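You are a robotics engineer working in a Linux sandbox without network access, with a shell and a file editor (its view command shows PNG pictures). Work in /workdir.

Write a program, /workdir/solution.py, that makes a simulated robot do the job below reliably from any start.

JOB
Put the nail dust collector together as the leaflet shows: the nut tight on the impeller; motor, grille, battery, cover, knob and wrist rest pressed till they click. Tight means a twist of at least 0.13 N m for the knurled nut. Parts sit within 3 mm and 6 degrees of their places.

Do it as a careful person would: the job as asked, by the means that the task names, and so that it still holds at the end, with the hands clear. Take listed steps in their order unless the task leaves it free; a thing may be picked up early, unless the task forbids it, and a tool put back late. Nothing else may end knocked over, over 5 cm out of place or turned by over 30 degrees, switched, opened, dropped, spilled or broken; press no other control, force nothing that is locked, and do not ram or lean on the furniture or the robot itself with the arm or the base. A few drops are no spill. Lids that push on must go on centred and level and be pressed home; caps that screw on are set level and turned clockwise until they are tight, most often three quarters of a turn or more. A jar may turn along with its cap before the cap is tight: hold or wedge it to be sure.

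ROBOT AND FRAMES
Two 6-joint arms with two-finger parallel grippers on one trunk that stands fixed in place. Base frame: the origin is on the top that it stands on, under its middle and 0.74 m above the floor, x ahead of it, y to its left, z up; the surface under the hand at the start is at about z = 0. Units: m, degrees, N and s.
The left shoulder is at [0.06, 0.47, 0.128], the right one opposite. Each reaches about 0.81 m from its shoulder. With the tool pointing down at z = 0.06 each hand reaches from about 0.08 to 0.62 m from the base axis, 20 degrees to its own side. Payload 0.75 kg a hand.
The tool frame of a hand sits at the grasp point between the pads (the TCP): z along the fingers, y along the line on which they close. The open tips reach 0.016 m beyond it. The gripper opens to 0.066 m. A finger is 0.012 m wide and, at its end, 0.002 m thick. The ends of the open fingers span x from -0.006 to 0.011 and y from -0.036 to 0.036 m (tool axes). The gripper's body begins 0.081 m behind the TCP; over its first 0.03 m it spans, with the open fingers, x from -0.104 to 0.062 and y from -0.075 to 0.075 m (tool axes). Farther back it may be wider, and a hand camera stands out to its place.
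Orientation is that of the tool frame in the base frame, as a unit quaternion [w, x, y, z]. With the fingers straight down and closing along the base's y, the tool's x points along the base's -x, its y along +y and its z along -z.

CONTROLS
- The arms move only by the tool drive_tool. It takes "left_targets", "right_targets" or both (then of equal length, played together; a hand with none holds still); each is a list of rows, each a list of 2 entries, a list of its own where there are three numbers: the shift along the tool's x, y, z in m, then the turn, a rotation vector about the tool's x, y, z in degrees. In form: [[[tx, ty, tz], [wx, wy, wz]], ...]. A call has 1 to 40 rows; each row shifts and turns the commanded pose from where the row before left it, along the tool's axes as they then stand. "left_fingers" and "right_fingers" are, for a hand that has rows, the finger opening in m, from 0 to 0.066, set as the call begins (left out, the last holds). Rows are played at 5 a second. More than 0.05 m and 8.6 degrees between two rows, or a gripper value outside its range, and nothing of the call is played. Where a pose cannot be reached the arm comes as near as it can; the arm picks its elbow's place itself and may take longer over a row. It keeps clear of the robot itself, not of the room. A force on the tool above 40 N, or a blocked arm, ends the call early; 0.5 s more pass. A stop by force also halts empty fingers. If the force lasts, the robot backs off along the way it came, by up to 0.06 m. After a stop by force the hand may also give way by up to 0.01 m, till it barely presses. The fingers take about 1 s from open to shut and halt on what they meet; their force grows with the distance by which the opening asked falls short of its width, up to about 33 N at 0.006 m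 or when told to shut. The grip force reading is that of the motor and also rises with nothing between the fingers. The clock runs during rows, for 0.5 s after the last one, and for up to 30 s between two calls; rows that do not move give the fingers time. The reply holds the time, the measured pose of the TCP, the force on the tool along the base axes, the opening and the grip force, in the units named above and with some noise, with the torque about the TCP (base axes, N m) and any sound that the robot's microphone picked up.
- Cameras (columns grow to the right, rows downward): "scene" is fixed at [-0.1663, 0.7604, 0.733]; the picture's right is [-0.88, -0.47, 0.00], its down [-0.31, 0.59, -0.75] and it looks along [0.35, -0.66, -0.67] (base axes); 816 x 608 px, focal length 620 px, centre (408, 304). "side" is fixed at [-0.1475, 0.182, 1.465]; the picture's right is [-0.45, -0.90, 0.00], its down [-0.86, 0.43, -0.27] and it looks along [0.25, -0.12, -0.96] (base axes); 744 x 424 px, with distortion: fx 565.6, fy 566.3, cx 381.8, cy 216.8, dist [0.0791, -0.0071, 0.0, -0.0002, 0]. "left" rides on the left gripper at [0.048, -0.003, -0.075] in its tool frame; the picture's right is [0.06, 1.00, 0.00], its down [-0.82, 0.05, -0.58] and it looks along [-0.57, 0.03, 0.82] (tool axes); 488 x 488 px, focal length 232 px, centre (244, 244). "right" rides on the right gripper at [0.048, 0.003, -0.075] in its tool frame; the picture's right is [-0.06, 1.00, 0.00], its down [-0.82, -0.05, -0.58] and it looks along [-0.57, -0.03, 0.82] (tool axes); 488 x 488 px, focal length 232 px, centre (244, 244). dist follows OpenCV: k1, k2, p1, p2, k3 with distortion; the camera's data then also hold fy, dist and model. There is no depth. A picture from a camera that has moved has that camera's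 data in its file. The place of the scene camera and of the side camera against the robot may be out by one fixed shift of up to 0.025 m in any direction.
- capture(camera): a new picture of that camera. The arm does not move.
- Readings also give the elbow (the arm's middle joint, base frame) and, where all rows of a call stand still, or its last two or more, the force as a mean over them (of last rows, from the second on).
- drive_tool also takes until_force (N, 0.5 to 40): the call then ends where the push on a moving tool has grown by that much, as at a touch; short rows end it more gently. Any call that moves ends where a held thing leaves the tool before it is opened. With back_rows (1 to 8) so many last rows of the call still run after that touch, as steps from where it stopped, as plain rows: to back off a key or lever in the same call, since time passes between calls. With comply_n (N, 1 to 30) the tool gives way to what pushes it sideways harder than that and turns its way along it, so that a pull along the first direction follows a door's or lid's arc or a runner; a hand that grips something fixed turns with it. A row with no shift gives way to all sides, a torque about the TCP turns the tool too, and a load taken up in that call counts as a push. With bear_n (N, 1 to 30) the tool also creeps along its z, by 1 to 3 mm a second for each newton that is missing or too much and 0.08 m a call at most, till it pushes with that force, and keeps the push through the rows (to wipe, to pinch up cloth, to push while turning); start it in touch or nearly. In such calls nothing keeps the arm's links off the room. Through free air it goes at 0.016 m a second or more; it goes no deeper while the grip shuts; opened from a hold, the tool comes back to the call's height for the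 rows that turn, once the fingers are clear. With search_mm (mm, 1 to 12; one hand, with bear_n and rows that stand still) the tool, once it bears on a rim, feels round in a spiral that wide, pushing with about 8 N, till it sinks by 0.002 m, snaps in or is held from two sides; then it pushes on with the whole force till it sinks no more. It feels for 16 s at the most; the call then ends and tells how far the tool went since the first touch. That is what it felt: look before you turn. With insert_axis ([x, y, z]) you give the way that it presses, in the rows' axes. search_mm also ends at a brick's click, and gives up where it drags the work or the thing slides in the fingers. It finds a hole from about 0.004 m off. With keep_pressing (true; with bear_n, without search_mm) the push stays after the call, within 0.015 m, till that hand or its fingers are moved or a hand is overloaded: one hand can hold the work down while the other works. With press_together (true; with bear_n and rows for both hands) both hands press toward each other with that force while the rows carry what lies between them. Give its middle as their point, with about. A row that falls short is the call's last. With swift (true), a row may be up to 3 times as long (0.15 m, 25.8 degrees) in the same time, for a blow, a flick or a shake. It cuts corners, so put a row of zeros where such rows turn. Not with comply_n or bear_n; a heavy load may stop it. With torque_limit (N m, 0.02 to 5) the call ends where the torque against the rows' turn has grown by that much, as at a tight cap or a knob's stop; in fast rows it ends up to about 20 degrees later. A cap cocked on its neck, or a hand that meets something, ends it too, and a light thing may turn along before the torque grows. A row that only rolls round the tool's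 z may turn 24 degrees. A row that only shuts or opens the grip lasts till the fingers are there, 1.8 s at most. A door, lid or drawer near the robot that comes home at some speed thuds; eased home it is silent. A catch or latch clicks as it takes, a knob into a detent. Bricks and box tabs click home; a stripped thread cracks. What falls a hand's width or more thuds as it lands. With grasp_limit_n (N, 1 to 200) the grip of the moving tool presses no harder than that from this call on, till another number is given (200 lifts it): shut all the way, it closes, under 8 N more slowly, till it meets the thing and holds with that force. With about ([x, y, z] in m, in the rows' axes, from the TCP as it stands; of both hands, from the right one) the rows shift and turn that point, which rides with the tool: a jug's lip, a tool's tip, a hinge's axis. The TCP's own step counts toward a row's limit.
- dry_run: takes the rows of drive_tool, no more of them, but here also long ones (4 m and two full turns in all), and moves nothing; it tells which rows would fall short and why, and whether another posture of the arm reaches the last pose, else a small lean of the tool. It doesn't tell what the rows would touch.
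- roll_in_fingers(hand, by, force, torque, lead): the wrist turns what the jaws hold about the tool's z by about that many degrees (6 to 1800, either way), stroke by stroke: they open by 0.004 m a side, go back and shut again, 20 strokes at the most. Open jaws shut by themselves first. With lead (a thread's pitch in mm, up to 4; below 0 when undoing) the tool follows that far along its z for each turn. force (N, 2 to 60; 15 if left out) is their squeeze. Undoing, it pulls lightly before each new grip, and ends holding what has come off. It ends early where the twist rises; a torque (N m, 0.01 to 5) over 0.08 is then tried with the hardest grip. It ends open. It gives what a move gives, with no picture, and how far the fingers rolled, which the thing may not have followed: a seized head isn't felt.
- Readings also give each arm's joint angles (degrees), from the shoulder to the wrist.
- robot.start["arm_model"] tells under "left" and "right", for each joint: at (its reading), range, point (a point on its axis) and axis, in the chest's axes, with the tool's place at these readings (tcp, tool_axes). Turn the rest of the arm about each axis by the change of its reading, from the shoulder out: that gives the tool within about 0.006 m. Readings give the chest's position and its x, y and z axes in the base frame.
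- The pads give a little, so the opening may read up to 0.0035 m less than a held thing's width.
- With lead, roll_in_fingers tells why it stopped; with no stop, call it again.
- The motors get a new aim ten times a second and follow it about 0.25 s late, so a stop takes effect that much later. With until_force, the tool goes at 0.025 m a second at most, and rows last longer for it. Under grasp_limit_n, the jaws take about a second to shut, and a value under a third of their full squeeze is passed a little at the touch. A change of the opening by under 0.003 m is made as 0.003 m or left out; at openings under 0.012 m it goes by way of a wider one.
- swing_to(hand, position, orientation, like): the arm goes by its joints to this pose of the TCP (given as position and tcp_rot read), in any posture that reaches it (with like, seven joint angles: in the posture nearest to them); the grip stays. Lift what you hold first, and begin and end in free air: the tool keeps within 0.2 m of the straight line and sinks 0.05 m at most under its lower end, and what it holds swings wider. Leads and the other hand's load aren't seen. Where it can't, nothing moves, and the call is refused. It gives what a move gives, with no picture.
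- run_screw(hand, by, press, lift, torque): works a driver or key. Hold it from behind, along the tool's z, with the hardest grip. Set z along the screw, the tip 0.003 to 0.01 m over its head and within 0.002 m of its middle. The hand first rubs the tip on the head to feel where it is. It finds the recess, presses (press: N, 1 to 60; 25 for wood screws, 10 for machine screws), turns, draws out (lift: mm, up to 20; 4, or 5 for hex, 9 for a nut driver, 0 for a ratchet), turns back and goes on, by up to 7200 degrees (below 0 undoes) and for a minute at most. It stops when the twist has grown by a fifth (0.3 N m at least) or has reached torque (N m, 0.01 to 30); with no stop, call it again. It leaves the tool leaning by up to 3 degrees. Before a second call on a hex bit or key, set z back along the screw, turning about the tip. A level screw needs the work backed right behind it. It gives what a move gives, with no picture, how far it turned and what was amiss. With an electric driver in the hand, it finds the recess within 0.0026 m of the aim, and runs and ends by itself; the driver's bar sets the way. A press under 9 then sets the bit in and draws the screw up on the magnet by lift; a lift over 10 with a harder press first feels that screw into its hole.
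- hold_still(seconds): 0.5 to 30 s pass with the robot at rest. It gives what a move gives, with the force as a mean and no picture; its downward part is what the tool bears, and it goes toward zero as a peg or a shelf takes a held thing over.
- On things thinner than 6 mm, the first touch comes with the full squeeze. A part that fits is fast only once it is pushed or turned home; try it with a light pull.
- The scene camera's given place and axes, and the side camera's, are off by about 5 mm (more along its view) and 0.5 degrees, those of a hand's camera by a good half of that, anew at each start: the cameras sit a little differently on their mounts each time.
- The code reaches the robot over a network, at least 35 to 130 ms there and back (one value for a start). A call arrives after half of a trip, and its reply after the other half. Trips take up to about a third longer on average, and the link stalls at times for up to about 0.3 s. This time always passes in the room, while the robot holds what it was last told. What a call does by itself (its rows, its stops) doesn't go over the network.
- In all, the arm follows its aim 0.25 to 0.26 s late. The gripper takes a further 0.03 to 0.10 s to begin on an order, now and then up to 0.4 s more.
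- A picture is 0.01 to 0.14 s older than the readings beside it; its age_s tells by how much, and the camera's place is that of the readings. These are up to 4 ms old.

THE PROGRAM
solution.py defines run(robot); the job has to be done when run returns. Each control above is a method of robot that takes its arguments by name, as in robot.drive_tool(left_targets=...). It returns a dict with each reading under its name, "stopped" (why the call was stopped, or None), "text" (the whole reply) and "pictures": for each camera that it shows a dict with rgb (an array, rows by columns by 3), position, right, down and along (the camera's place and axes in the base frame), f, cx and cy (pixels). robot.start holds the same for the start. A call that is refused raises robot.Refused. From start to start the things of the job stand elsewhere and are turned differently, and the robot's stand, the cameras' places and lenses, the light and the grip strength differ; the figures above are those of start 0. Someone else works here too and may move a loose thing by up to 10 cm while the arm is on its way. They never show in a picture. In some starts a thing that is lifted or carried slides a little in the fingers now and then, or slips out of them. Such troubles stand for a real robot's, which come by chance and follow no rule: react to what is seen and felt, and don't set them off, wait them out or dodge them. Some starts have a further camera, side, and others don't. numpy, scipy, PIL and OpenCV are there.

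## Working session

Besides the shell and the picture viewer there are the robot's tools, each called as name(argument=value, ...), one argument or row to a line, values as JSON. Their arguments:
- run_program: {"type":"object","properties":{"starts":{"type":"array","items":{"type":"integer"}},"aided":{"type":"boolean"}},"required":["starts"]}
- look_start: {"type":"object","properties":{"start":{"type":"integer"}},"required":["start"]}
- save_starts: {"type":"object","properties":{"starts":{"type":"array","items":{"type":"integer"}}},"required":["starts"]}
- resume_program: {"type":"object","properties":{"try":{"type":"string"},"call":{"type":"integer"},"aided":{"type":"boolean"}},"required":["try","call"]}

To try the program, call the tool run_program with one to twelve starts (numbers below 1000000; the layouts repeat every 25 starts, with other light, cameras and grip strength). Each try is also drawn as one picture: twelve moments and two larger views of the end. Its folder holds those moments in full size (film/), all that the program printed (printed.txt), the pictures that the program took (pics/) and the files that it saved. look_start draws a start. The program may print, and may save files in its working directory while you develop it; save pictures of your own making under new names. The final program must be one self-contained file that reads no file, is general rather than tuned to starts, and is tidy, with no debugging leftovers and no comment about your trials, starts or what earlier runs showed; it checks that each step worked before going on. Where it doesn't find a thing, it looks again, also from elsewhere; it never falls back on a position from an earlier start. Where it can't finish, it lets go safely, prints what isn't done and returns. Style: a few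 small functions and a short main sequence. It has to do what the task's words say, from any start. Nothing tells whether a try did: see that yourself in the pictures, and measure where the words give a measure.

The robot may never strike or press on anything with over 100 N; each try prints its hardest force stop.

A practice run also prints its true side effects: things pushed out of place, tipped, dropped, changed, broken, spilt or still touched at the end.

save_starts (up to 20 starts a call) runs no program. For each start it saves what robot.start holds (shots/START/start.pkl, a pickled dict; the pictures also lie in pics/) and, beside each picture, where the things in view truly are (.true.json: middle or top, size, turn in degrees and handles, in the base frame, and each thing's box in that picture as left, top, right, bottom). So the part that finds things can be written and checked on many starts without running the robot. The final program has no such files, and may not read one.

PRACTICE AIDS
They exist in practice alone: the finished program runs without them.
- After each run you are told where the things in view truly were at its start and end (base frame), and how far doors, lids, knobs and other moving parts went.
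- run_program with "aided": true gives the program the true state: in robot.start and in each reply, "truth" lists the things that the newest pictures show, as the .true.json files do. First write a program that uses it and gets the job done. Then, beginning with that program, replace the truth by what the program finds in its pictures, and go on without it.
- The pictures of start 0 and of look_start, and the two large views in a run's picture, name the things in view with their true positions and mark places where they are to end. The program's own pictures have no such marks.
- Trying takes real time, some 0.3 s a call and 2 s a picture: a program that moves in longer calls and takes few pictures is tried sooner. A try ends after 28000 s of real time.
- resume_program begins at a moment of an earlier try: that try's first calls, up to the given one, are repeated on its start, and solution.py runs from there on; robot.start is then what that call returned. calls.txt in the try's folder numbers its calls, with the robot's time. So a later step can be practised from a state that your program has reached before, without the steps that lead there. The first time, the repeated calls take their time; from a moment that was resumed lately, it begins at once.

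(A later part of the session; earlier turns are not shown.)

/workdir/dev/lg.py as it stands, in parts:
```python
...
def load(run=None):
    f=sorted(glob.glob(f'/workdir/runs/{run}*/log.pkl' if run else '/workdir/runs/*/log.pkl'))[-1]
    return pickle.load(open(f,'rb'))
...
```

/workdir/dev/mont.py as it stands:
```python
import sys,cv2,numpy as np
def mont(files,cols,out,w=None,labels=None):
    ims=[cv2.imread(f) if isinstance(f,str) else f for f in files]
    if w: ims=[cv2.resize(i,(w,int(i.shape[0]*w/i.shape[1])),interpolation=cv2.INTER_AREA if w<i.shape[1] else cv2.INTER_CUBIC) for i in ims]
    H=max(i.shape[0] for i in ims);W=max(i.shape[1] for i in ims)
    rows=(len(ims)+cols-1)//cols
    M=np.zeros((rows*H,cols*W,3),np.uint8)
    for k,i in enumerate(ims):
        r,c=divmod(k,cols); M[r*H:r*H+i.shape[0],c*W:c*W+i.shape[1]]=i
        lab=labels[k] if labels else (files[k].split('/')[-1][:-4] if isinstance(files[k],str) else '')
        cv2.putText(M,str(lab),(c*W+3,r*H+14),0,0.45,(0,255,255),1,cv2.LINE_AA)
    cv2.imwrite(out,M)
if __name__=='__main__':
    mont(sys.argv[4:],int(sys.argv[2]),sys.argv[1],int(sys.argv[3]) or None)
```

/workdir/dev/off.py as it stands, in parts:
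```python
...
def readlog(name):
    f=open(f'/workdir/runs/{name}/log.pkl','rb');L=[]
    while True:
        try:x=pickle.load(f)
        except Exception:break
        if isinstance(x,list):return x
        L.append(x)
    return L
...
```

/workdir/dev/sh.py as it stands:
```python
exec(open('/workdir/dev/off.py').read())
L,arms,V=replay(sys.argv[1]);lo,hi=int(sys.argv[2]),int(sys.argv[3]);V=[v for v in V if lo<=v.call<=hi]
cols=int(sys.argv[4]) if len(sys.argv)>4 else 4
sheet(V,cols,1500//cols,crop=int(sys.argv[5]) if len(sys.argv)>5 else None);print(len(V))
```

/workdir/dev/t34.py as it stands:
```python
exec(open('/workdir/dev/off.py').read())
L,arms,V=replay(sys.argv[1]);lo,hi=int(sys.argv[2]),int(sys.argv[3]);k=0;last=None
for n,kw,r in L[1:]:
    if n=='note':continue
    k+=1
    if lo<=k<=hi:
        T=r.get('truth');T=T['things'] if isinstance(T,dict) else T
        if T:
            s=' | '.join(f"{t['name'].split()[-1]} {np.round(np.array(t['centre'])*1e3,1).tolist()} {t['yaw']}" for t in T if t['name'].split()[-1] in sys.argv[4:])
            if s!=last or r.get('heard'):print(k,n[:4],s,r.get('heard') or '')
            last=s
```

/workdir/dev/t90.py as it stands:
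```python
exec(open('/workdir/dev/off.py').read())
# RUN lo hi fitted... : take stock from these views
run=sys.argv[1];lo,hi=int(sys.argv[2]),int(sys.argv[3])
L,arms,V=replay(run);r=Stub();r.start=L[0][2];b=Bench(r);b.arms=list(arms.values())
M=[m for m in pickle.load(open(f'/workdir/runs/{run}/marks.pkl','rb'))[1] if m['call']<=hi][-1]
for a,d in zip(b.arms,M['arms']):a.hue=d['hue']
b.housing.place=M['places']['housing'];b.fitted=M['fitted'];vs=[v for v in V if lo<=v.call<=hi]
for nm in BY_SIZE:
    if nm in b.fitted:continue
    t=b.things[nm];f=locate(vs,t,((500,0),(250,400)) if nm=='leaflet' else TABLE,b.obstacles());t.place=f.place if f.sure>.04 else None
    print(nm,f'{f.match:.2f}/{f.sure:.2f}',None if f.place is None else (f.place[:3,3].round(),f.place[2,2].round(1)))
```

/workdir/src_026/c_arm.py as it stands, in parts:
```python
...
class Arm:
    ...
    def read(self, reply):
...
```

View /workdir/dev/m.png

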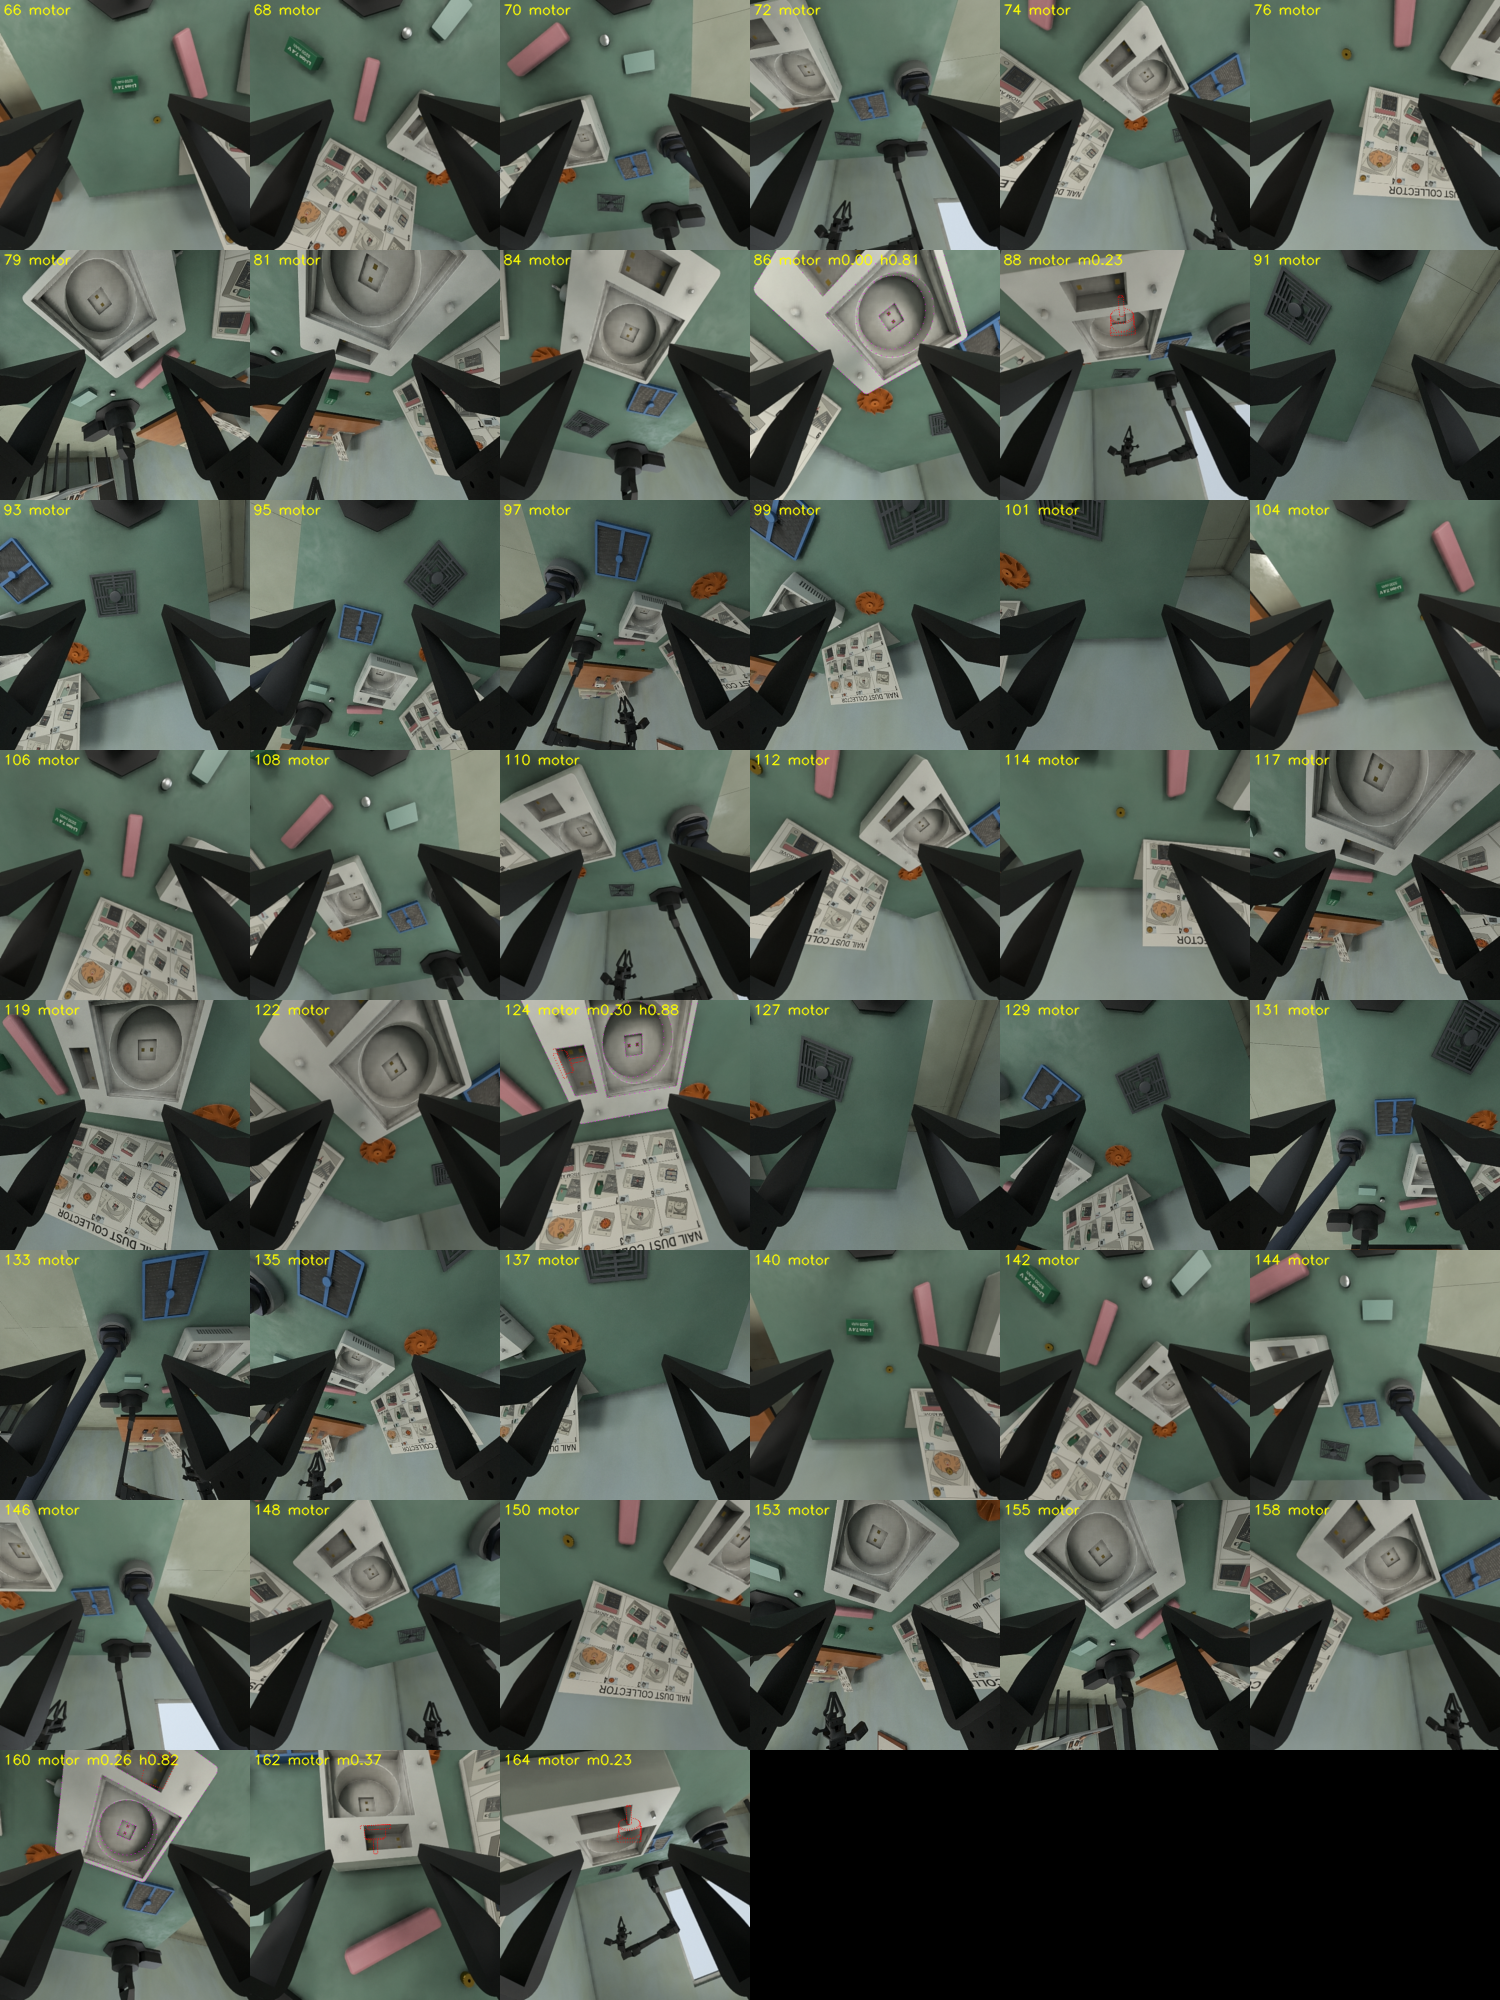

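```bash
cd /workdir; for n in 42 43 45 46 47 48 49; do echo "=== $n"; cat runs/029_start$n/printed.txt | grep -v '^$' | cut -c1-330; done
```

```text
=== 42
motor r 8.2 via 146; 
motor r 4.4  185; 
DROP motor 80 [292. -65. 70.]; Trouble with the motor: it slipped out of the fingers.
seen [0.7 -4.7 -1.4] 1 0.4; Trouble with the motor: it does not sit in its place.
motor r 8.0  220; Trouble with the motor: it has been moved.
motor r 11.2  247; Trouble with the motor: it has been moved.
Trouble with the motor: no hand can get at it.
SEARCH; 
battery r 0.7 via 400; Trouble with the motor: no hand can get at it.
SEARCH; 
motor r 5.5 via 572; 
motor r 4.5  604; tap [-1.2 -1. -0.1]; tap [-0.1 -0.5 -0.4]; tap [-1.  0.3 0. ]; tap [0.3 0. -0.1]; p 18; p 27; p 35; search; Trouble with the motor: it does not go in.
Not done: motor (all tries failed).
grille l 1.7  796; 
DROP grille 332 [296. -76. 94.]; Trouble with the grille: it slipped out of the fingers.
seen [-0.5 -0.3 1.8] 0 0.62; p 18; p 27; poke [-1.8 -3.2 8.4];  snap; 
rest r 0.1  900; 
DROP rest 371 [383. -98. 91.]; Trouble with the rest: it slipped out of the fingers.
seen [-0.3 -0.3 6.5] 0 0.71; Trouble with the rest: it does not sit in its place.
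rest r 0.3 via 932; 
rest r 0.1  965; 
DROP rest 411 [366. -95. 114.]; Trouble with the rest: it slipped out of the fingers.
SEARCH; 
rest r 0.2 via 1104; 
rest r 0.1  1134; tap [0.7 -1.9 -2.9]; in [0.5 -2.  1.2]; p 18; p 27;  snap; 
calls 493 time 1182 cpu 309 MB 361
=== 43
motor r 10.1 via 146; Trouble with the motor: it has been moved.
motor r 16.6 via 175; Trouble with the motor: it slipped out of the fingers.
SEARCH; 
motor l 12.9 via 313; 
motor l 4.5  355; Trouble with the motor: it slipped out of the fingers.
SEARCH; 
motor l 4.5  449; 
DROP motor 173 [267. 35. 118.]; Trouble with the motor: it slipped out of the fingers.
SEARCH; 
motor l 4.6  544; tap [0.1 0.2 -3.8]; in [0.6 -0.  1. ]; p 18; thudsnap ; 
grille l 0.3  611; Trouble with the grille: it slipped out of the fingers.
SEARCH; 
grille l 0.3  691; 
DROP grille 287 [240. -23. 111.]; Trouble with the grille: it slipped out of the fingers.
SEARCH; 
grille r 0.0 via 822; 
grille r 0.0  852; Trouble with the grille: it slipped out of the fingers.
SEARCH; 
grille r 0.0  940; Trouble with the grille: it slipped out of the fingers.
Not done: grille (it is nowhere within reach).
rest r 0.2  972; 
DROP rest 412 [328. -47. 98.]; Trouble with the rest: it slipped out of the fingers.
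seen [1.5 1.5 10.8] 0 0.76; Trouble with the rest: it does not sit in its place.
rest r 0.2 via 1002; 
rest r 0.1  1037; 
DROP rest 450 [330. -49. 112.]; Trouble with the rest: it slipped out of the fingers.
SEARCH; 
rest r 10.4  1135; Trouble with the rest: it slipped out of the fingers.
SEARCH; 
rest r 4.5 via 1224; 
rest r 0.1  1256; tap [-0.5 0.9 -0.9]; tap [0.3 0.4 -1.1]; tap [-0.1 -0.3 -1.2]; tap [-1.3 -0.7 -1.4]; p 18; p 27; p 35; search; Trouble with the rest: it does not go in.
SEARCH; 
rest r 0.1  1490; tap [0.2 -0.2 -0.7]; tap [-0.8 0.2 -1.1]; tap [0.5 0.4 -0.4]; tap [-0.4 -1.8 -1. ]; p 18; p 27; p 35; search; Trouble with the rest: it does not go in.
Not done: rest (the housing is lost).
calls 714 time 1609 cpu 453 MB 361
=== 45
motor r 10.1 via 149; 
motor r 7.5 via 201; 
motor r 4.5  245; 
DROP motor 109 [241. -17. 49.]; Trouble with the motor: it slipped out of the fingers.
seen [-0.9 0.7 0.6] 1 0.3; p 18; p 27; p 35; poke [-4.5 3.1 9.4]; seen [-1. -1.  2.2] 1 0.35; p 18; p 27; p 35; poke [-7.3 4.8 -2.9]; seen [-0.7 -1.  0.4] 1 0.32; p 18; p 27; p 35; poke [-5.  5.8 -6.5]; Not done: motor (it does not click).
grille l 0.3  439; 
DROP grille 176 [304. 251. 221.]; Trouble with the grille: it slipped out of the fingers.
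SEARCH; 
grille l 0.3  529; 
DROP grille 215 [236. -19. 112.]; Trouble with the grille: it slipped out of the fingers.
SEARCH; 
grille r 0.2 via 661; 
grille r 0.0  699; tap [-0.4 -0.8 -0.1]; in [-0.4 -0.8 4.9]; SHOVE [1.6 1.3 2.4] True; p 18; p 27; thud snap; 
rest r 0.4  760; 
DROP rest 323 [329. -50. 114.]; Trouble with the rest: it slipped out of the fingers.
SEARCH; 
rest r 3.7  846; Trouble with the rest: it lies askew in the fingers.
rest r 5.1  880; Trouble with the rest: it has been moved.
rest r 5.2  888; Trouble with the rest: it has been moved.
rest r 3.2  901; Trouble with the rest: it lies askew in the fingers.
rest r 5.5  931; Trouble with the rest: it lies askew in the fingers.
rest r 6.3  964; Trouble with the rest: it has been moved.
rest r 7.3  977; Trouble with the rest: it lies askew in the fingers.
rest r 8.6  1012; Trouble with the rest: it has been moved.
rest r 8.1  1021; Trouble with the rest: it has been moved.
Not done: rest (all tries failed).
calls 447 time 1034 cpu 200 MB 365
=== 46
motor r 11.6 via 145; 
motor r 5.2  179; 
DROP motor 79 [243. 73. 117.]; Trouble with the motor: it slipped out of the fingers.
SEARCH; Trouble with the motor: no hand can get at it.
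SEARCH; Trouble with the motor: no hand can get at it.
SEARCH; Trouble with the motor: no hand can get at it.
Not done: motor (it is nowhere within reach).
grille l 0.0  639; 
DROP grille 217 [341. 320. 126.]; Trouble with the grille: it slipped out of the fingers.
SEARCH; 
grille l 0.0  742; 
DROP grille 259 [241. 74. 89.]; Trouble with the grille: it slipped out of the fingers.
seen [1.5 0.9 -1. ] 1 0.42; p 18; p 27; p 35; poke [3.8 10.2 13.6]; seen [1.4 1. -0.8] 0 0.49; p 18; p 27; p 35; poke [2.6 6.8 13.8]; seen [1.2 1. -0.6] 0 0.46; p 18; p 27; p 35; poke [-3.5 5. 14.6]; Not done: grille (it does not click).
rest r 2.1  950; 
DROP rest 344 [327. 53. 99.]; Trouble with the rest: it slipped out of the fingers.
seen [4.7 0.9 -0.4] 2 0.41; Trouble with the rest: it does not sit in its place.
rest l 0.4 via 995; Trouble with the rest: it slipped out of the fingers.
SEARCH; 
rest l 3.0 via 1134; 
rest l 1.7  1167; 
DROP rest 429 [325. 58. 111.]; Trouble with the rest: it slipped out of the fingers.
SEARCH; 
rest l 1.9 via 1308; 
rest l 1.7  1340; tap [0.6 -2.5 -5.1]; in [1.4 -3.7 3.1]; SHOVE [1.5 -2.9 2.4] False; tap [0.2 -0.4 0.8]; tap [-0.1 0.4 0.8]; tap [0.6 -1.4 -4.6]; in [1.4 -2.4 2.3]; p 18; p 27; snap ; 
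calls 563 time 1477 cpu 453 MB 367
=== 47
motor r 8.0 via 152; 
motor r 4.9  188; 
DROP motor 77 [196. -43. 148.]; Trouble with the motor: it slipped out of the fingers.
SEARCH; 
motor r 4.9  281; tap [-0.6 -0.2 -5.2]; in [-0.4 0.5 0.4]; p 18;  thudsnap; 
grille l 0.0  333; 
DROP grille 145 [325. 78. 122.]; Trouble with the grille: it slipped out of the fingers.
SEARCH; 
grille l 0.0  430; 
DROP grille 186 [295. 25. 162.]; Trouble with the grille: it slipped out of the fingers.
SEARCH; 
grille r 2.3 via 564; 
grille r 1.1  597; tap [-0.1 -0.6 -1.5]; in [-0.2 0.2 0.6]; p 18; p 27;  snap; 
rest r 2.6  666; 
DROP rest 288 [403. -220. 138.]; Trouble with the rest: it slipped out of the fingers.
SEARCH; 
rest r 2.3  750; 
DROP rest 326 [397. -10. 113.]; Trouble with the rest: it slipped out of the fingers.
SEARCH; 
rest r 2.1  834; tap [-0.5 -0.3 -0.2]; tap [0.7 0.5 0.3]; tap [1.3 -0.9 -0.2]; tap [-0.8 1.3 0.1]; p 18; p 27; p 35; search; Trouble with the rest: it does not go in.
SEARCH; 
rest r 2.2  1110; Trouble with the rest: it slipped out of the fingers.
seen [-2.2 -0.  5.4] 1 0.1; Trouble with the rest: it does not sit in its place.
Not done: rest (it is nowhere within reach).
calls 513 time 1169 cpu 277 MB 367
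=== 48
motor l 8.3 via 155; 
motor r 5.6  207; 
DROP motor 89 [190. 134. 42.]; Trouble with the motor: it slipped out of the fingers.
seen [0.6 1. -0.1] 1 0.33; p 18; p 27; p 35; poke [4.6 5.5 15.3]; seen [1.3 1.7 -1.4] 1 0.31; p 18; p 27; p 35; poke [-0.3 12.4 -2.8]; seen [0.4 1. 1.5] 0 0.37; p 18; p 27; p 35; poke [3.7 3.9 -8.8]; Not done: motor (it does not click).
grille l 0.0  406; 
DROP grille 166 [310. 300. 121.]; Trouble with the grille: it slipped out of the fingers.
SEARCH; 
grille l 0.0  489; 
DROP grille 209 [195. 122. 86.]; Trouble with the grille: it slipped out of the fingers.
seen [-1.9 -0.2 5.1] 1 0.54; Trouble with the grille: it does not sit in its place.
grille r 4.6 via 542; 
grille r 2.3  576; tap [-0.4 0. -4. ]; in [0.1 0.6 0.7]; p 18; p 27; thud snap; 
rest r 2.6  644; 
DROP rest 278 [285. 103. 107.]; Trouble with the rest: it slipped out of the fingers.
seen [0.7 -1.1 3.6] 1 0.35; p 18; p 27; p 35; poke [-0.6 -0.3 27.2]; seen [2.  1.7 -5.5] 3 0.57; p 18; p 27; p 35; poke [12.  3.2 -5.5]; seen [2.1 2.1 -5.4] 3 0.62; Trouble with the rest: it does not sit in its place.
rest r 4.6 via 784; Trouble with the rest: it slipped out of the fingers.
SEARCH; 
rest r 5.8 via 927; 
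rest r 4.1  959; 
DROP rest 410 [284. 97. 90.]; Trouble with the rest: it slipped out of the fingers.
seen [-1.1 0.1 6.2] 0 0.6; Trouble with the rest: it does not sit in its place.
rest r 6.8 via 1022; 
rest r 4.1  1052; tap [0.  0.5 -8. ]; in [0.6 1.3 2. ]; p 18; p 27;  snap; 
calls 464 time 1114 cpu 184 MB 361
=== 49
motor r 8.9 via 143; 
motor r 4.9  185; 
DROP motor 84 [290. 37. 35.]; Trouble with the motor: it slipped out of the fingers.
seen [1. 3. -3.] 1 0.27; Trouble with the motor: it does not sit in its place.
SEARCH; 
impeller l 0.2 via 303; 
impeller l 0.2 via 334; 
impeller l 0.2 via 361; 
impeller l 0.2 via 393; 
impeller l 0.2 via 426; 
impeller l 0.2 via 455; 
impeller l 0.2 via 485; Not done: motor (all tries failed).
grille l 0.1  522; 
DROP grille 263 [290. 26. 93.]; Trouble with the grille: it slipped out of the fingers.
seen [-0.1 -0.1 3.7] 3 0.47; Trouble with the grille: it does not sit in its place.
grille l 0.0 via 556; Trouble with the grille: it slipped out of the fingers.
SEARCH; 
grille l 0.3 via 698; Trouble with the grille: it slipped out of the fingers.
SEARCH; 
grille l 0.2 via 841; 
grille l 0.1  869; 
DROP grille 403 [291. 26. 93.]; Trouble with the grille: it slipped out of the fingers.
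seen [2.4 1.4 -4.2] 0 0.39; p 18; p 27; p 35; poke [-3.7 5.1 15.2]; seen [3.5 1.8 -4.4] 1 0.43; Trouble with the grille: it does not sit in its place.
grille l 0.1 via 957; Trouble with the grille: the left arm was held up.
grille l 0.1 via 981; Trouble with the grille: the left arm was held up.
grille l 0.6 via 1020; Not done: grille (all tries failed).
rest r 1.7  1059; Trouble with the rest: it has been moved.
rest r 2.1  1071; 
DROP rest 497 [419. -63. 119.]; Trouble with the rest: it slipped out of the fingers.
SEARCH; 
rest r 3.8 via 1163; 
rest r 1.6  1206; 
DROP rest 568 [429. -153. 129.]; Trouble with the rest: it slipped out of the fingers.
SEARCH; 
rest r 3.5  1303; tap [-0.8 -0.1 -1.1]; tap [-0.1 -0.1 -0.7]; tap [-0.4 0.9 -0.9]; tap [0.2 1.3 -1.1]; p 18; p 27; search;  thudsnap; 
calls 657 time 1419 cpu 362 MB 368
```

```bash
cd /workdir; cat dev/calls.py; python - <<'E'
exec(open('/workdir/dev/off.py').read())
for n in (43,46,47,48,49):
    L=readlog(f'029_start{n}');k=0;prev=None
    print('==',n)
    for nm,kw,r in L[1:]:
        if nm=='note':
            if kw['tag']=='pick':print(k,'pick',kw['name'],kw['tool'][:3,3].round(),kw['tool'][:3,2].round(2))
            if kw['tag']=='load' and prev=='pick':print('    load',round(kw['match'],2),round(kw['opening'],1))
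            if kw['tag'] in('pick','load'):prev=kw['tag']
            continue
        k+=1
        if r.get('stopped') and 'left the tool' in r['stopped']:
            s='left' if 'left_targets' in kw else 'right'
            print(k,'LEFT',np.round(np.array(r[s+'_position'])*1e3),r['heard'] if 'heard' in r else '')
E
```

```text
exec(open('/workdir/dev/off.py').read())
L,arms,V=replay(sys.argv[1]);lo,hi=int(sys.argv[2]),int(sys.argv[3]);k=0;t=0
for n,kw,r in L[1:]:
    if n=='note':
        if lo<=k<=hi:
            if kw['tag']=='load':g=gap(kw['prior'],kw['grip']);print('    load',kw['name'],'m%.2f'%kw['match'],g[:3].round(1),(g[3:]/DEG).round(1))
            elif kw['tag'] in('measure','housing'):g=gap(kw['prior'],kw['place']);print('   ',kw['tag'],kw.get('name',''),'m%.2f'%kw['match'],kw['place'][:3,3].round(1),g[:3].round(1),(g[3:]/DEG).round(1),kw.get('shown',''))
            else:print('   ',kw['tag'],{a:(b.round(2) if isinstance(b,np.ndarray) else b) for a,b in kw.items() if a!='tag' and not(isinstance(b,np.ndarray) and b.ndim>1) and not isinstance(b,list)})
        continue
    k+=1
    if n=='drive_tool':
        s='left' if 'left_targets' in kw else 'right';a=arms[s];a.read(r)
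        if lo<=k<=hi:print(k,s[0],len(kw[s+'_targets']),'%.1fs'%(r['time']-t),'tips',apply(a.tool,TIPS*Z).round(1),'z',(a.tool[:2,2]/DEG).round(1),'q5',round(a.q[5]/DEG),'F',a.force,'T',r[s+'_wrist_torque'][2],'o',round(a.opening,1),r[s+'_grip_force'],*[f'{x}={np.round(y,3)}' for x,y in kw.items() if 'targets' not in x and x!='insert_axis'],(r.get('heard') or '')[:30],(r['stopped'] or '')[:100])
        t=r['time']
== 43
67 pick motor [405. -53.  28.] [ 0.06 -0.06 -1.  ]
    load 0.6 31.0
70 LEFT [404. -53.  96.] 
111 pick motor [402. -72.  26.] [-0.11 -0.48 -0.87]
    load 0.73 31.0
129 pick motor [294. 124.  26.] [-0.  0. -1.]
    load 0.53 28.5
132 LEFT [296. 125.  82.] 
167 pick motor [294. 129.  25.] [ 0.  0. -1.]
    load 0.58 28.5
207 pick motor [290. 103.  27.] [ 0. -0. -1.]
    load 0.52 28.5
243 pick grille [343. 358.  23.] [-0.  0. -1.]
    load 0.57 32.5
246 LEFT [345. 362.  77.] 
281 pick grille [339. 357.  23.] [ 0.  0. -1.]
    load 0.58 32.3
330 pick grille [256.  -4.  93.] [ 0.01 -0.   -1.  ]
    load 0.72 33.0
348 pick grille [  13. -221.   26.] [-0. -0. -1.]
    load 0.41 32.5
351 LEFT [  10. -223.  123.] 
388 pick grille [  11. -224.   26.] [-0.   -0.01 -1.  ]
    load 0.43 32.5
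391 LEFT [  10. -223.  123.] 
404 pick rest [ 385. -294.   23.] [ 0.01  0.   -1.  ]
    load 0.96 37.0
427 pick rest [329. -47. 103.] [-0.    0.01 -1.  ]
    load 0.74 37.0
444 pick rest [ 343. -272.   23.] [-0. -0. -1.]
    load 0.93 37.0
485 pick rest [ 453. -103.   25.] [ 0.05  0.41 -0.91]
    load 0.93 37.0
488 LEFT [ 455. -103.   82.] 
525 pick rest [455. -99.  24.] [ 0.21 -0.   -0.98]
    load 0.8 37.2
542 pick rest [ 369. -270.   23.] [ 0.  0. -1.]
    load 0.96 37.0
654 pick rest [ 368. -270.   23.] [-0.  0. -1.]
    load 0.96 37.0
== 46
55 pick motor [ 274. -113.   24.] [ 0.3  -0.02 -0.95]
    load 0.51 31.0
73 pick motor [ 291. -152.   26.] [ 0.11  0.18 -0.98]
    load 0.7 28.4
211 pick grille [296. 458.  25.] [ 0.  0. -1.]
    load 0.61 33.1
250 pick grille [329. 386.  24.] [-0.  0. -1.]
    load 0.6 33.1
334 pick rest [ 379. -230.   21.] [ 0.01  0.21 -0.98]
    load 0.97 37.1
358 pick rest [334.  44. 116.] [ 0.    0.06 -1.  ]
407 pick rest [306.  49.  93.] [ 0.3   0.18 -0.94]
    load 0.77 37.1
423 pick rest [190. 275.  23.] [ 0.  0. -1.]
    load 0.94 37.1
475 pick rest [294.  90.  96.] [ 0.22 -0.11 -0.97]
    load 0.63 37.1
492 pick rest [189. 275.  23.] [ 0.01  0.   -1.  ]
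    load 0.96 37.1
== 47
55 pick motor [  95. -223.   25.] [-0.48 -0.53 -0.7 ]
    load 0.66 31.0
71 pick motor [  90. -224.   27.] [ 0.06  0.21 -0.98]
    load 0.81 28.7
109 pick motor [ 145. -115.   26.] [ 0.09  0.19 -0.98]
    load 0.75 28.7
139 pick grille [268. 452.  21.] [-0. -0. -1.]
    load 0.64 33.1
180 pick grille [342. 169.  22.] [ 0.   -0.01 -1.  ]
    load 0.65 33.1
229 pick grille [296.  37.  93.] [ 0.11  0.18 -0.98]
    load 0.68 33.1
249 pick grille [  90. -149.   24.] [-0.01  0.21 -0.98]
    load 0.72 33.1
282 pick rest [ 303. -371.   23.] [-0.07  0.19 -0.98]
    load 0.87 37.0
320 pick rest [ 372. -299.   24.] [-0.05  0.21 -0.98]
    load 0.92 37.0
360 pick rest [479. -74.  22.] [ 0.07  0.19 -0.98]
    load 0.97 37.0
494 pick rest [481. -72.  24.] [ 0.08  0.19 -0.98]
    load 0.98 37.0
== 48
58 pick motor [ 275. -166.   22.] [ 0.15 -0.69 -0.71]
    load 0.61 31.1
79 pick motor [ 239. -130.   26.] [ 0.2   0.35 -0.91]
    load 0.74 28.7
160 pick grille [286. 488.  22.] [-0.  0. -1.]
    load 0.67 32.3
200 pick grille [318. 365.  28.] [ 0. -0. -1.]
    load 0.38 32.4
221 pick grille [190. 120.  93.] [ 0.11  0.39 -0.91]
    load 0.71 32.4
239 pick grille [ -37. -178.   25.] [-0.11  0.39 -0.91]
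    load 0.7 32.3
270 pick rest [384. -65.  22.] [ 0.18  0.36 -0.91]
    load 0.96 37.0
335 pick rest [286.  95. 112.] [ 0.01  0.17 -0.99]
382 pick rest [259.  91.  93.] [ 0.3   0.2  -0.93]
    load 0.48 37.4
399 pick rest [ 294. -165.   20.] [-0.2  -0.35 -0.91]
    load 0.94 37.0
423 pick rest [282.  93.  99.] [ 0.05  0.41 -0.91]
    load 0.76 37.3
442 pick rest [ 296. -165.   21.] [-0.21 -0.35 -0.91]
    load 0.95 37.0
== 49
56 pick motor [ 479. -149.   25.] [ 0.17 -0.24 -0.95]
    load 0.5 31.0
73 pick motor [ 166. -149.   26.] [ 0.06  0.2  -0.98]
    load 0.62 28.8
123 pick impeller [449. 179.  18.] [-0. -0. -1.]
    load 0.62 22.7
140 pick impeller [417. 198.  18.] [-0. -0. -1.]
    load 0.68 22.7
159 pick impeller [417. 200.  18.] [ 0. -0. -1.]
    load 0.66 22.7
180 pick impeller [417. 199.  17.] [-0.01  0.   -1.  ]
    load 0.67 22.7
197 pick impeller [416. 199.  17.] [ 0.    0.01 -1.  ]
    load 0.67 22.7
215 pick impeller [418. 200.  18.] [ 0.  0. -1.]
    load 0.65 22.7
232 pick impeller [416. 199.  19.] [-0.  0. -1.]
    load 0.68 22.7
252 pick grille [330. 401.  22.] [-0. -0. -1.]
    load 0.63 32.6
275 pick grille [293.  29. 101.] [-0.04 -0.01 -1.  ]
328 pick grille [276.  24. 107.] [-0.   -0.02 -1.  ]
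376 pick grille [277.  18.  92.] [ 0. -0. -1.]
    load 0.63 32.3
393 pick grille [ 41. 171.  24.] [-0.   -0.01 -1.  ]
    load 0.59 33.0
464 pick grille [297.  31.  90.] [ 0.07 -0.01 -1.  ]
    load 0.34 33.0
491 pick rest [ 453. -232.   23.] [ 0.21  0.04 -0.98]
    load 0.78 37.1
538 pick rest [476. -86.  19.] [-0.01 -0.   -1.  ]
    load 0.34 35.5
562 pick rest [ 384. -338.   22.] [ 0.19  0.09 -0.98]
    load 0.92 37.1
603 pick rest [ 419. -239.   24.] [ 0.3   0.28 -0.91]
    load 0.94 37.1
```

```bash
cd /workdir; python dev/calls.py 029_start43 346 352; python dev/calls.py 029_start43 386 392;  python dev/calls.py 029_start43 242 247; python dev/calls.py 029_start43 128 133; python dev/t34.py 029_start43 345 395 grille; python - <<'E'
exec(open('/workdir/dev/off.py').read())
L=[l for l in readlog('029_start43')[1:] if l[0]!='note']
print(L[350][2]['text'][:700])
E
```

```text
346 r 8 2.2s tips [  12.3 -222.9   28.5] z [-0.8 -0.3] q5 -6 F [-0.3, 1.9, 0.6] T 0.0 o 43.0 0.0  
347 r 8 2.2s tips [  13.2 -221.4   10.8] z [-0.  -0.1] q5 -5 F [-0.1, 0.8, 10.1] T 0.06 o 43.0 0.2  
    measure grille m0.37 [  12.3 -225.     2.2] [-0.2 -0.3  0.1] [-0.  -0.1 -0. ] 
    pick {'name': 'grille', 'err': array([-1.3 , -0.89, -1.2 ,  0.  ,  0.  ,  0.01])}
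349 r 6 2.2s tips [  13.  -220.9   11. ] z [0.3 0.2] q5 -5 F [0.3, -1.6, 5.9] T 0.01 o 32.5 33.1 right_fingers=0.0 grasp_limit_n=200  
    load grille m0.41 [-1.6 -0.4  4.5] [ 0.4 -1.   0.7]
351 r 13 3.2s tips [  12.1 -225.   108.3] z [ 0.2 -0.2] q5 -5 F [0.2, -1.7, -0.7] T -0.02 o 0.0 25.5  stopped in row 10 (right hand): the held thing left the tool; the commanded pose is now the measured
352 r 3 1.4s tips [  11.6 -224.6  108.3] z [ 0.1 -0.2] q5 -5 F [-1.6, 1.2, 1.3] T -0.05 o 12.0 0.0 right_fingers=0.012 grasp_limit_n=200  
386 r 8 2.2s tips [  12.3 -226.    29.1] z [ 0.5 -0.5] q5 -3 F [0.7, -2.4, -0.6] T 0.0 o 42.8 0.0  
387 r 8 2.2s tips [  11.1 -224.4   10.9] z [-0.2 -0.3] q5 -3 F [-0.2, -1.4, 11.7] T 0.02 o 42.8 0.1  
    measure grille m0.35 [  11.9 -228.3    2.1] [-0.4 -0.6 -0.3] [ 0.1 -0.1  0.1] 
    pick {'name': 'grille', 'err': array([ 0.63, -0.93, -0.97,  0.  , -0.  , -0.  ])}
389 r 6 2.2s tips [  11.2 -223.7   10.3] z [-0.3  0.2] q5 -3 F [-0.5, -2.1, 7.5] T -0.02 o 32.5 32.6 right_fingers=0.0 grasp_limit_n=200  
    load grille m0.43 [-0.8 -0.5  4.1] [ 0.4  0.2 -0.3]
391 r 13 3.2s tips [  12.3 -225.3  107.8] z [0.  0.2] q5 -3 F [0.7, -1.3, -0.5] T -0.03 o 0.0 23.8  stopped in row 10 (right hand): the held thing left the tool; the commanded pose is now the measured
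392 r 3 1.4s tips [  12.4 -225.5  107.8] z [0.  0.2] q5 -3 F [-0.2, -0.7, 0.3] T 0.0 o 12.0 0.1 right_fingers=0.012 grasp_limit_n=200  
242 l 8 2.2s tips [343.1 358.    7.8] z [-0.2  0. ] q5 9 F [1.2, -0.4, 2.9] T 0.04 o 42.5 0.1  
    measure grille m0.61 [340.6 358.2  -0.1] [ 0.3 -0.1  0.1] [-0.  -0.1  0.1] 
    pick {'name': 'grille', 'err': array([-0.43, -0.2 , -0.43,  0.  , -0.  , -0.  ])}
244 l 6 2.3s tips [342.9 358.    7.6] z [-0.2  0. ] q5 9 F [1.3, -0.3, 3.6] T 0.1 o 32.5 32.9 left_fingers=0.0 grasp_limit_n=200  
    load grille m0.57 [-0.1 -0.1 -0.1] [-0.  0. -0.]
246 l 13 2.4s tips [340.8 359.7  61.1] z [-0.2  0.3] q5 9 F [2.2, -0.5, -0.2] T -0.01 o 0.0 23.9  stopped in row 6 (left hand): the held thing left the tool; the commanded pose is now the measured o
247 l 3 1.4s tips [340.6 359.   61.1] z [-0.4  0.1] q5 9 F [0.5, -0.7, -0.2] T 0.05 o 12.0 0.1 left_fingers=0.012 grasp_limit_n=200  
128 l 10 2.6s tips [293.5 123.8  10.7] z [-0.   0.1] q5 8 F [0.5, -1.7, 2.2] T 0.03 o 39.0 0.1  
    measure motor m0.59 [291.8 125.7   0.6] [ 0.4 -0.2 -0.4] [-0.1 -0.   0.7] 
    pick {'name': 'motor', 'err': array([-0.35,  0.34, -0.7 , -0.  , -0.  , -0.  ])}
130 l 6 2.1s tips [293.4 123.7  10.5] z [-0.2  0.1] q5 8 F [0.7, -1.1, 5.5] T 0.05 o 28.5 33.5 left_fingers=0.0 grasp_limit_n=200  
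    load motor m0.53 [-0.1  0.  -0.2] [-0.2 -0.3 -0.1]
132 l 12 2.4s tips [292.1 125.9  65.9] z [-0.5  0.6] q5 8 F [-0.6, -0.6, -0.4] T 0.06 o 0.0 25.7  stopped in row 6 (left hand): the held thing left the tool; the commanded pose is now the measured o
133 l 3 1.4s tips [291.7 126.   65.9] z [-0.7  0.6] q5 8 F [-0.2, 0.5, -0.6] T 0.01 o 12.0 0.1 left_fingers=0.012 grasp_limit_n=200  
345 driv grille [17.0, -219.0, 14.0] -149.0 
349 driv grille [15.0, -219.0, 14.0] -148.0 
351 driv grille [16.0, -222.0, 14.0] -151.0 
389 driv grille [13.0, -223.0, 14.0] -150.0 
391 driv grille [15.0, -225.0, 14.0] -151.0 
time: 866.6
left_position: [0.3178, 0.478, 0.2921]
left_tcp_rot: [-0.077, 0.012, 0.997, 0.016]
left_ft_force: [0.4, -0.7, 1.0]
left_wrist_torque: [0.0, 0.04, 0.06]
left_width: 0.066
left_grip_force: 0.1
left_joint angles: [-0.3, -12.4, 0.0, 91.7, -2.0, 109.6, -2.2]
left_elbow: [0.0541, 0.4701, 0.434]
right_position: [0.0098, -0.2226, 0.1234]
right_tcp_rot: [0.005, 0.791, -0.611, -0.009]
right_ft_force: [0.2, -1.7, -0.7]
right_wrist_torque: [0.05, 0.05, -0.02]
right_width: 0.0
right_grip_force: 25.5
right_joint angles: [100.6, -16.5, 0.0, 127.9, 1.2, 68.3, -4.5]
right_elbow: [0.0648, -0.497, 0.4329]
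right joints allow a turn about the tool's z of: [180.0, -170.0]
chest position: [-0.0001, 0.0
```

```bash
cd /workdir; python dev/sh.py 029_start43 335 351 3; python dev/t34.py 029_start43 325 350 grille
```

```text
5
325 capt grille [259.0, -4.0, 79.0] -173.0 
333 driv grille [258.0, -6.0, 108.0] -173.0 
335 driv grille [18.0, -219.0, 117.0] -150.0 
337 driv grille [19.0, -218.0, 32.0] -149.0 
338 driv grille [18.0, -219.0, 14.0] -149.0 
339 driv grille [17.0, -219.0, 14.0] -149.0 
349 driv grille [15.0, -219.0, 14.0] -148.0 
```

View /workdir/dev/m.png

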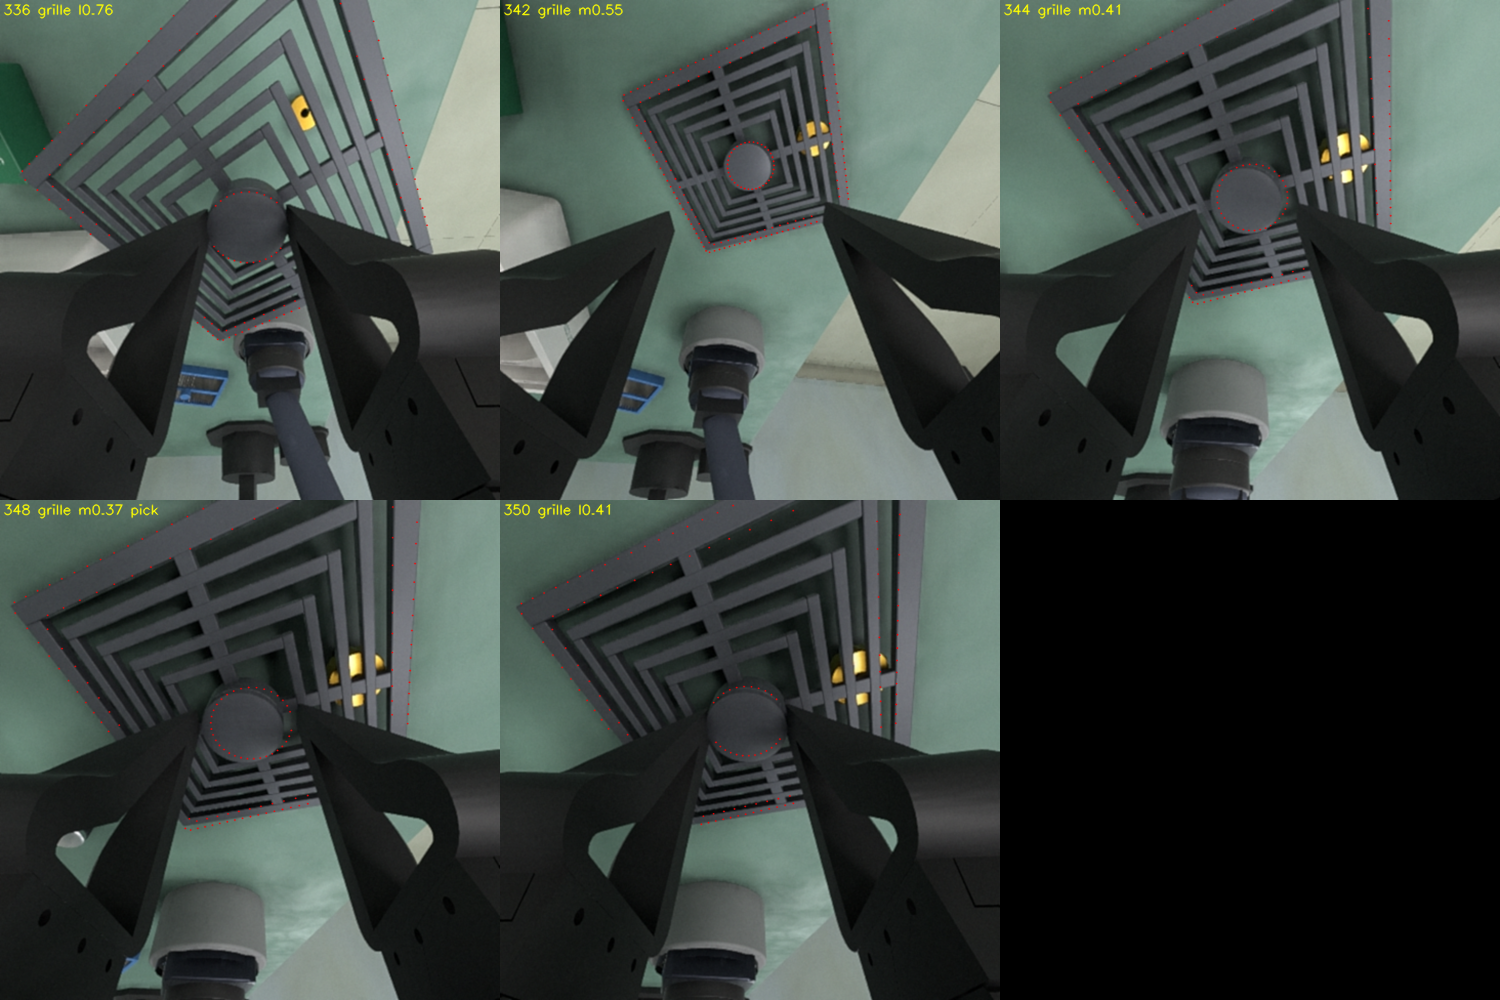

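```bash
cd /workdir; python dev/t90.py 029_start43 288 322;  python dev/t90.py 029_start43 0 50; python dev/t34.py 029_start43 0 700 nut | head; python - <<'E'
import pickle,numpy as np
for m in pickle.load(open('/workdir/runs/029_start43/marks.pkl','rb'))[1]:
    p=m['places']['nut'];print(m['call'],m['tag'],None if p is None else p[:3,3].round())
E
python dev/sh.py 029_start43 288 324 4
```

```text
leaflet 0.99/0.41 (array([ 495., -143.,    1.]), np.float64(1.0))
filter 0.92/0.70 (array([149., 175.,  -0.]), np.float64(1.0))
impeller 0.83/0.63 (array([426., 175.,   1.]), np.float64(1.0))
grille 0.09/0.00 (array([175., 244.,   0.]), np.float64(1.0))
rest 0.81/0.58 (array([ 386., -295.,   -7.]), np.float64(1.0))
battery 0.66/0.22 (array([ 189., -252.,   -0.]), np.float64(1.0))
nut 0.00/0.00 None
cover 0.77/0.32 (array([ 213., -427.,    2.]), np.float64(1.0))
knob 0.76/0.42 (array([ 106., -119.,   -0.]), np.float64(1.0))
leaflet 0.99/0.44 (array([ 495., -148.,    1.]), np.float64(1.0))
filter 0.88/0.62 (array([150., 175.,  -0.]), np.float64(1.0))
impeller 0.81/0.60 (array([426., 175.,  -0.]), np.float64(1.0))
grille 0.72/0.38 (array([340., 357.,   1.]), np.float64(1.0))
rest 0.96/0.83 (array([ 385., -292.,   -6.]), np.float64(1.0))
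battery 0.64/0.23 (array([ 187., -255.,   -0.]), np.float64(1.0))
nut 0.83/0.55 (array([ -28., -247.,   -1.]), np.float64(1.0))
cover 0.77/0.32 (array([ 209., -429.,    1.]), np.float64(1.0))
knob 0.56/0.21 (array([ 103., -116.,   -0.]), np.float64(1.0))
motor 0.48/0.13 (array([ 419., -114.,   16.]), np.float64(-0.1))
1 driv nut [-25.0, -245.0, 5.0] 165.0 
173 driv nut [-25.0, -245.0, 5.0] 165.0 thud
234 driv nut [-25.0, -245.0, 5.0] 165.0 snap
349 driv nut [-26.0, -246.0, 5.0] 166.0 
351 driv nut [-27.0, -246.0, 5.0] 165.0 
389 driv nut [-29.0, -247.0, 5.0] 165.0 
48 motor [ -28. -247.   -1.]
53 motor [ -28. -247.   -1.]
72 motor [ -28. -247.   -1.]
122 motor [ -28. -246.   -1.]
134 motor [ -28. -246.   -1.]
174 motor [ -28. -246.   -0.]
212 over motor [ -28. -247.   -1.]
236 grille [ -28. -247.   -1.]
248 grille [ -28. -247.   -1.]
288 grille [ -29. -247.   -1.]
340 grille None
353 grille None
393 grille None
396 rest None
409 over rest None
416 rest None
437 rest None
451 rest None
490 rest None
535 rest None
547 over rest None
612 rest None
659 over rest None
710 rest None
16
```

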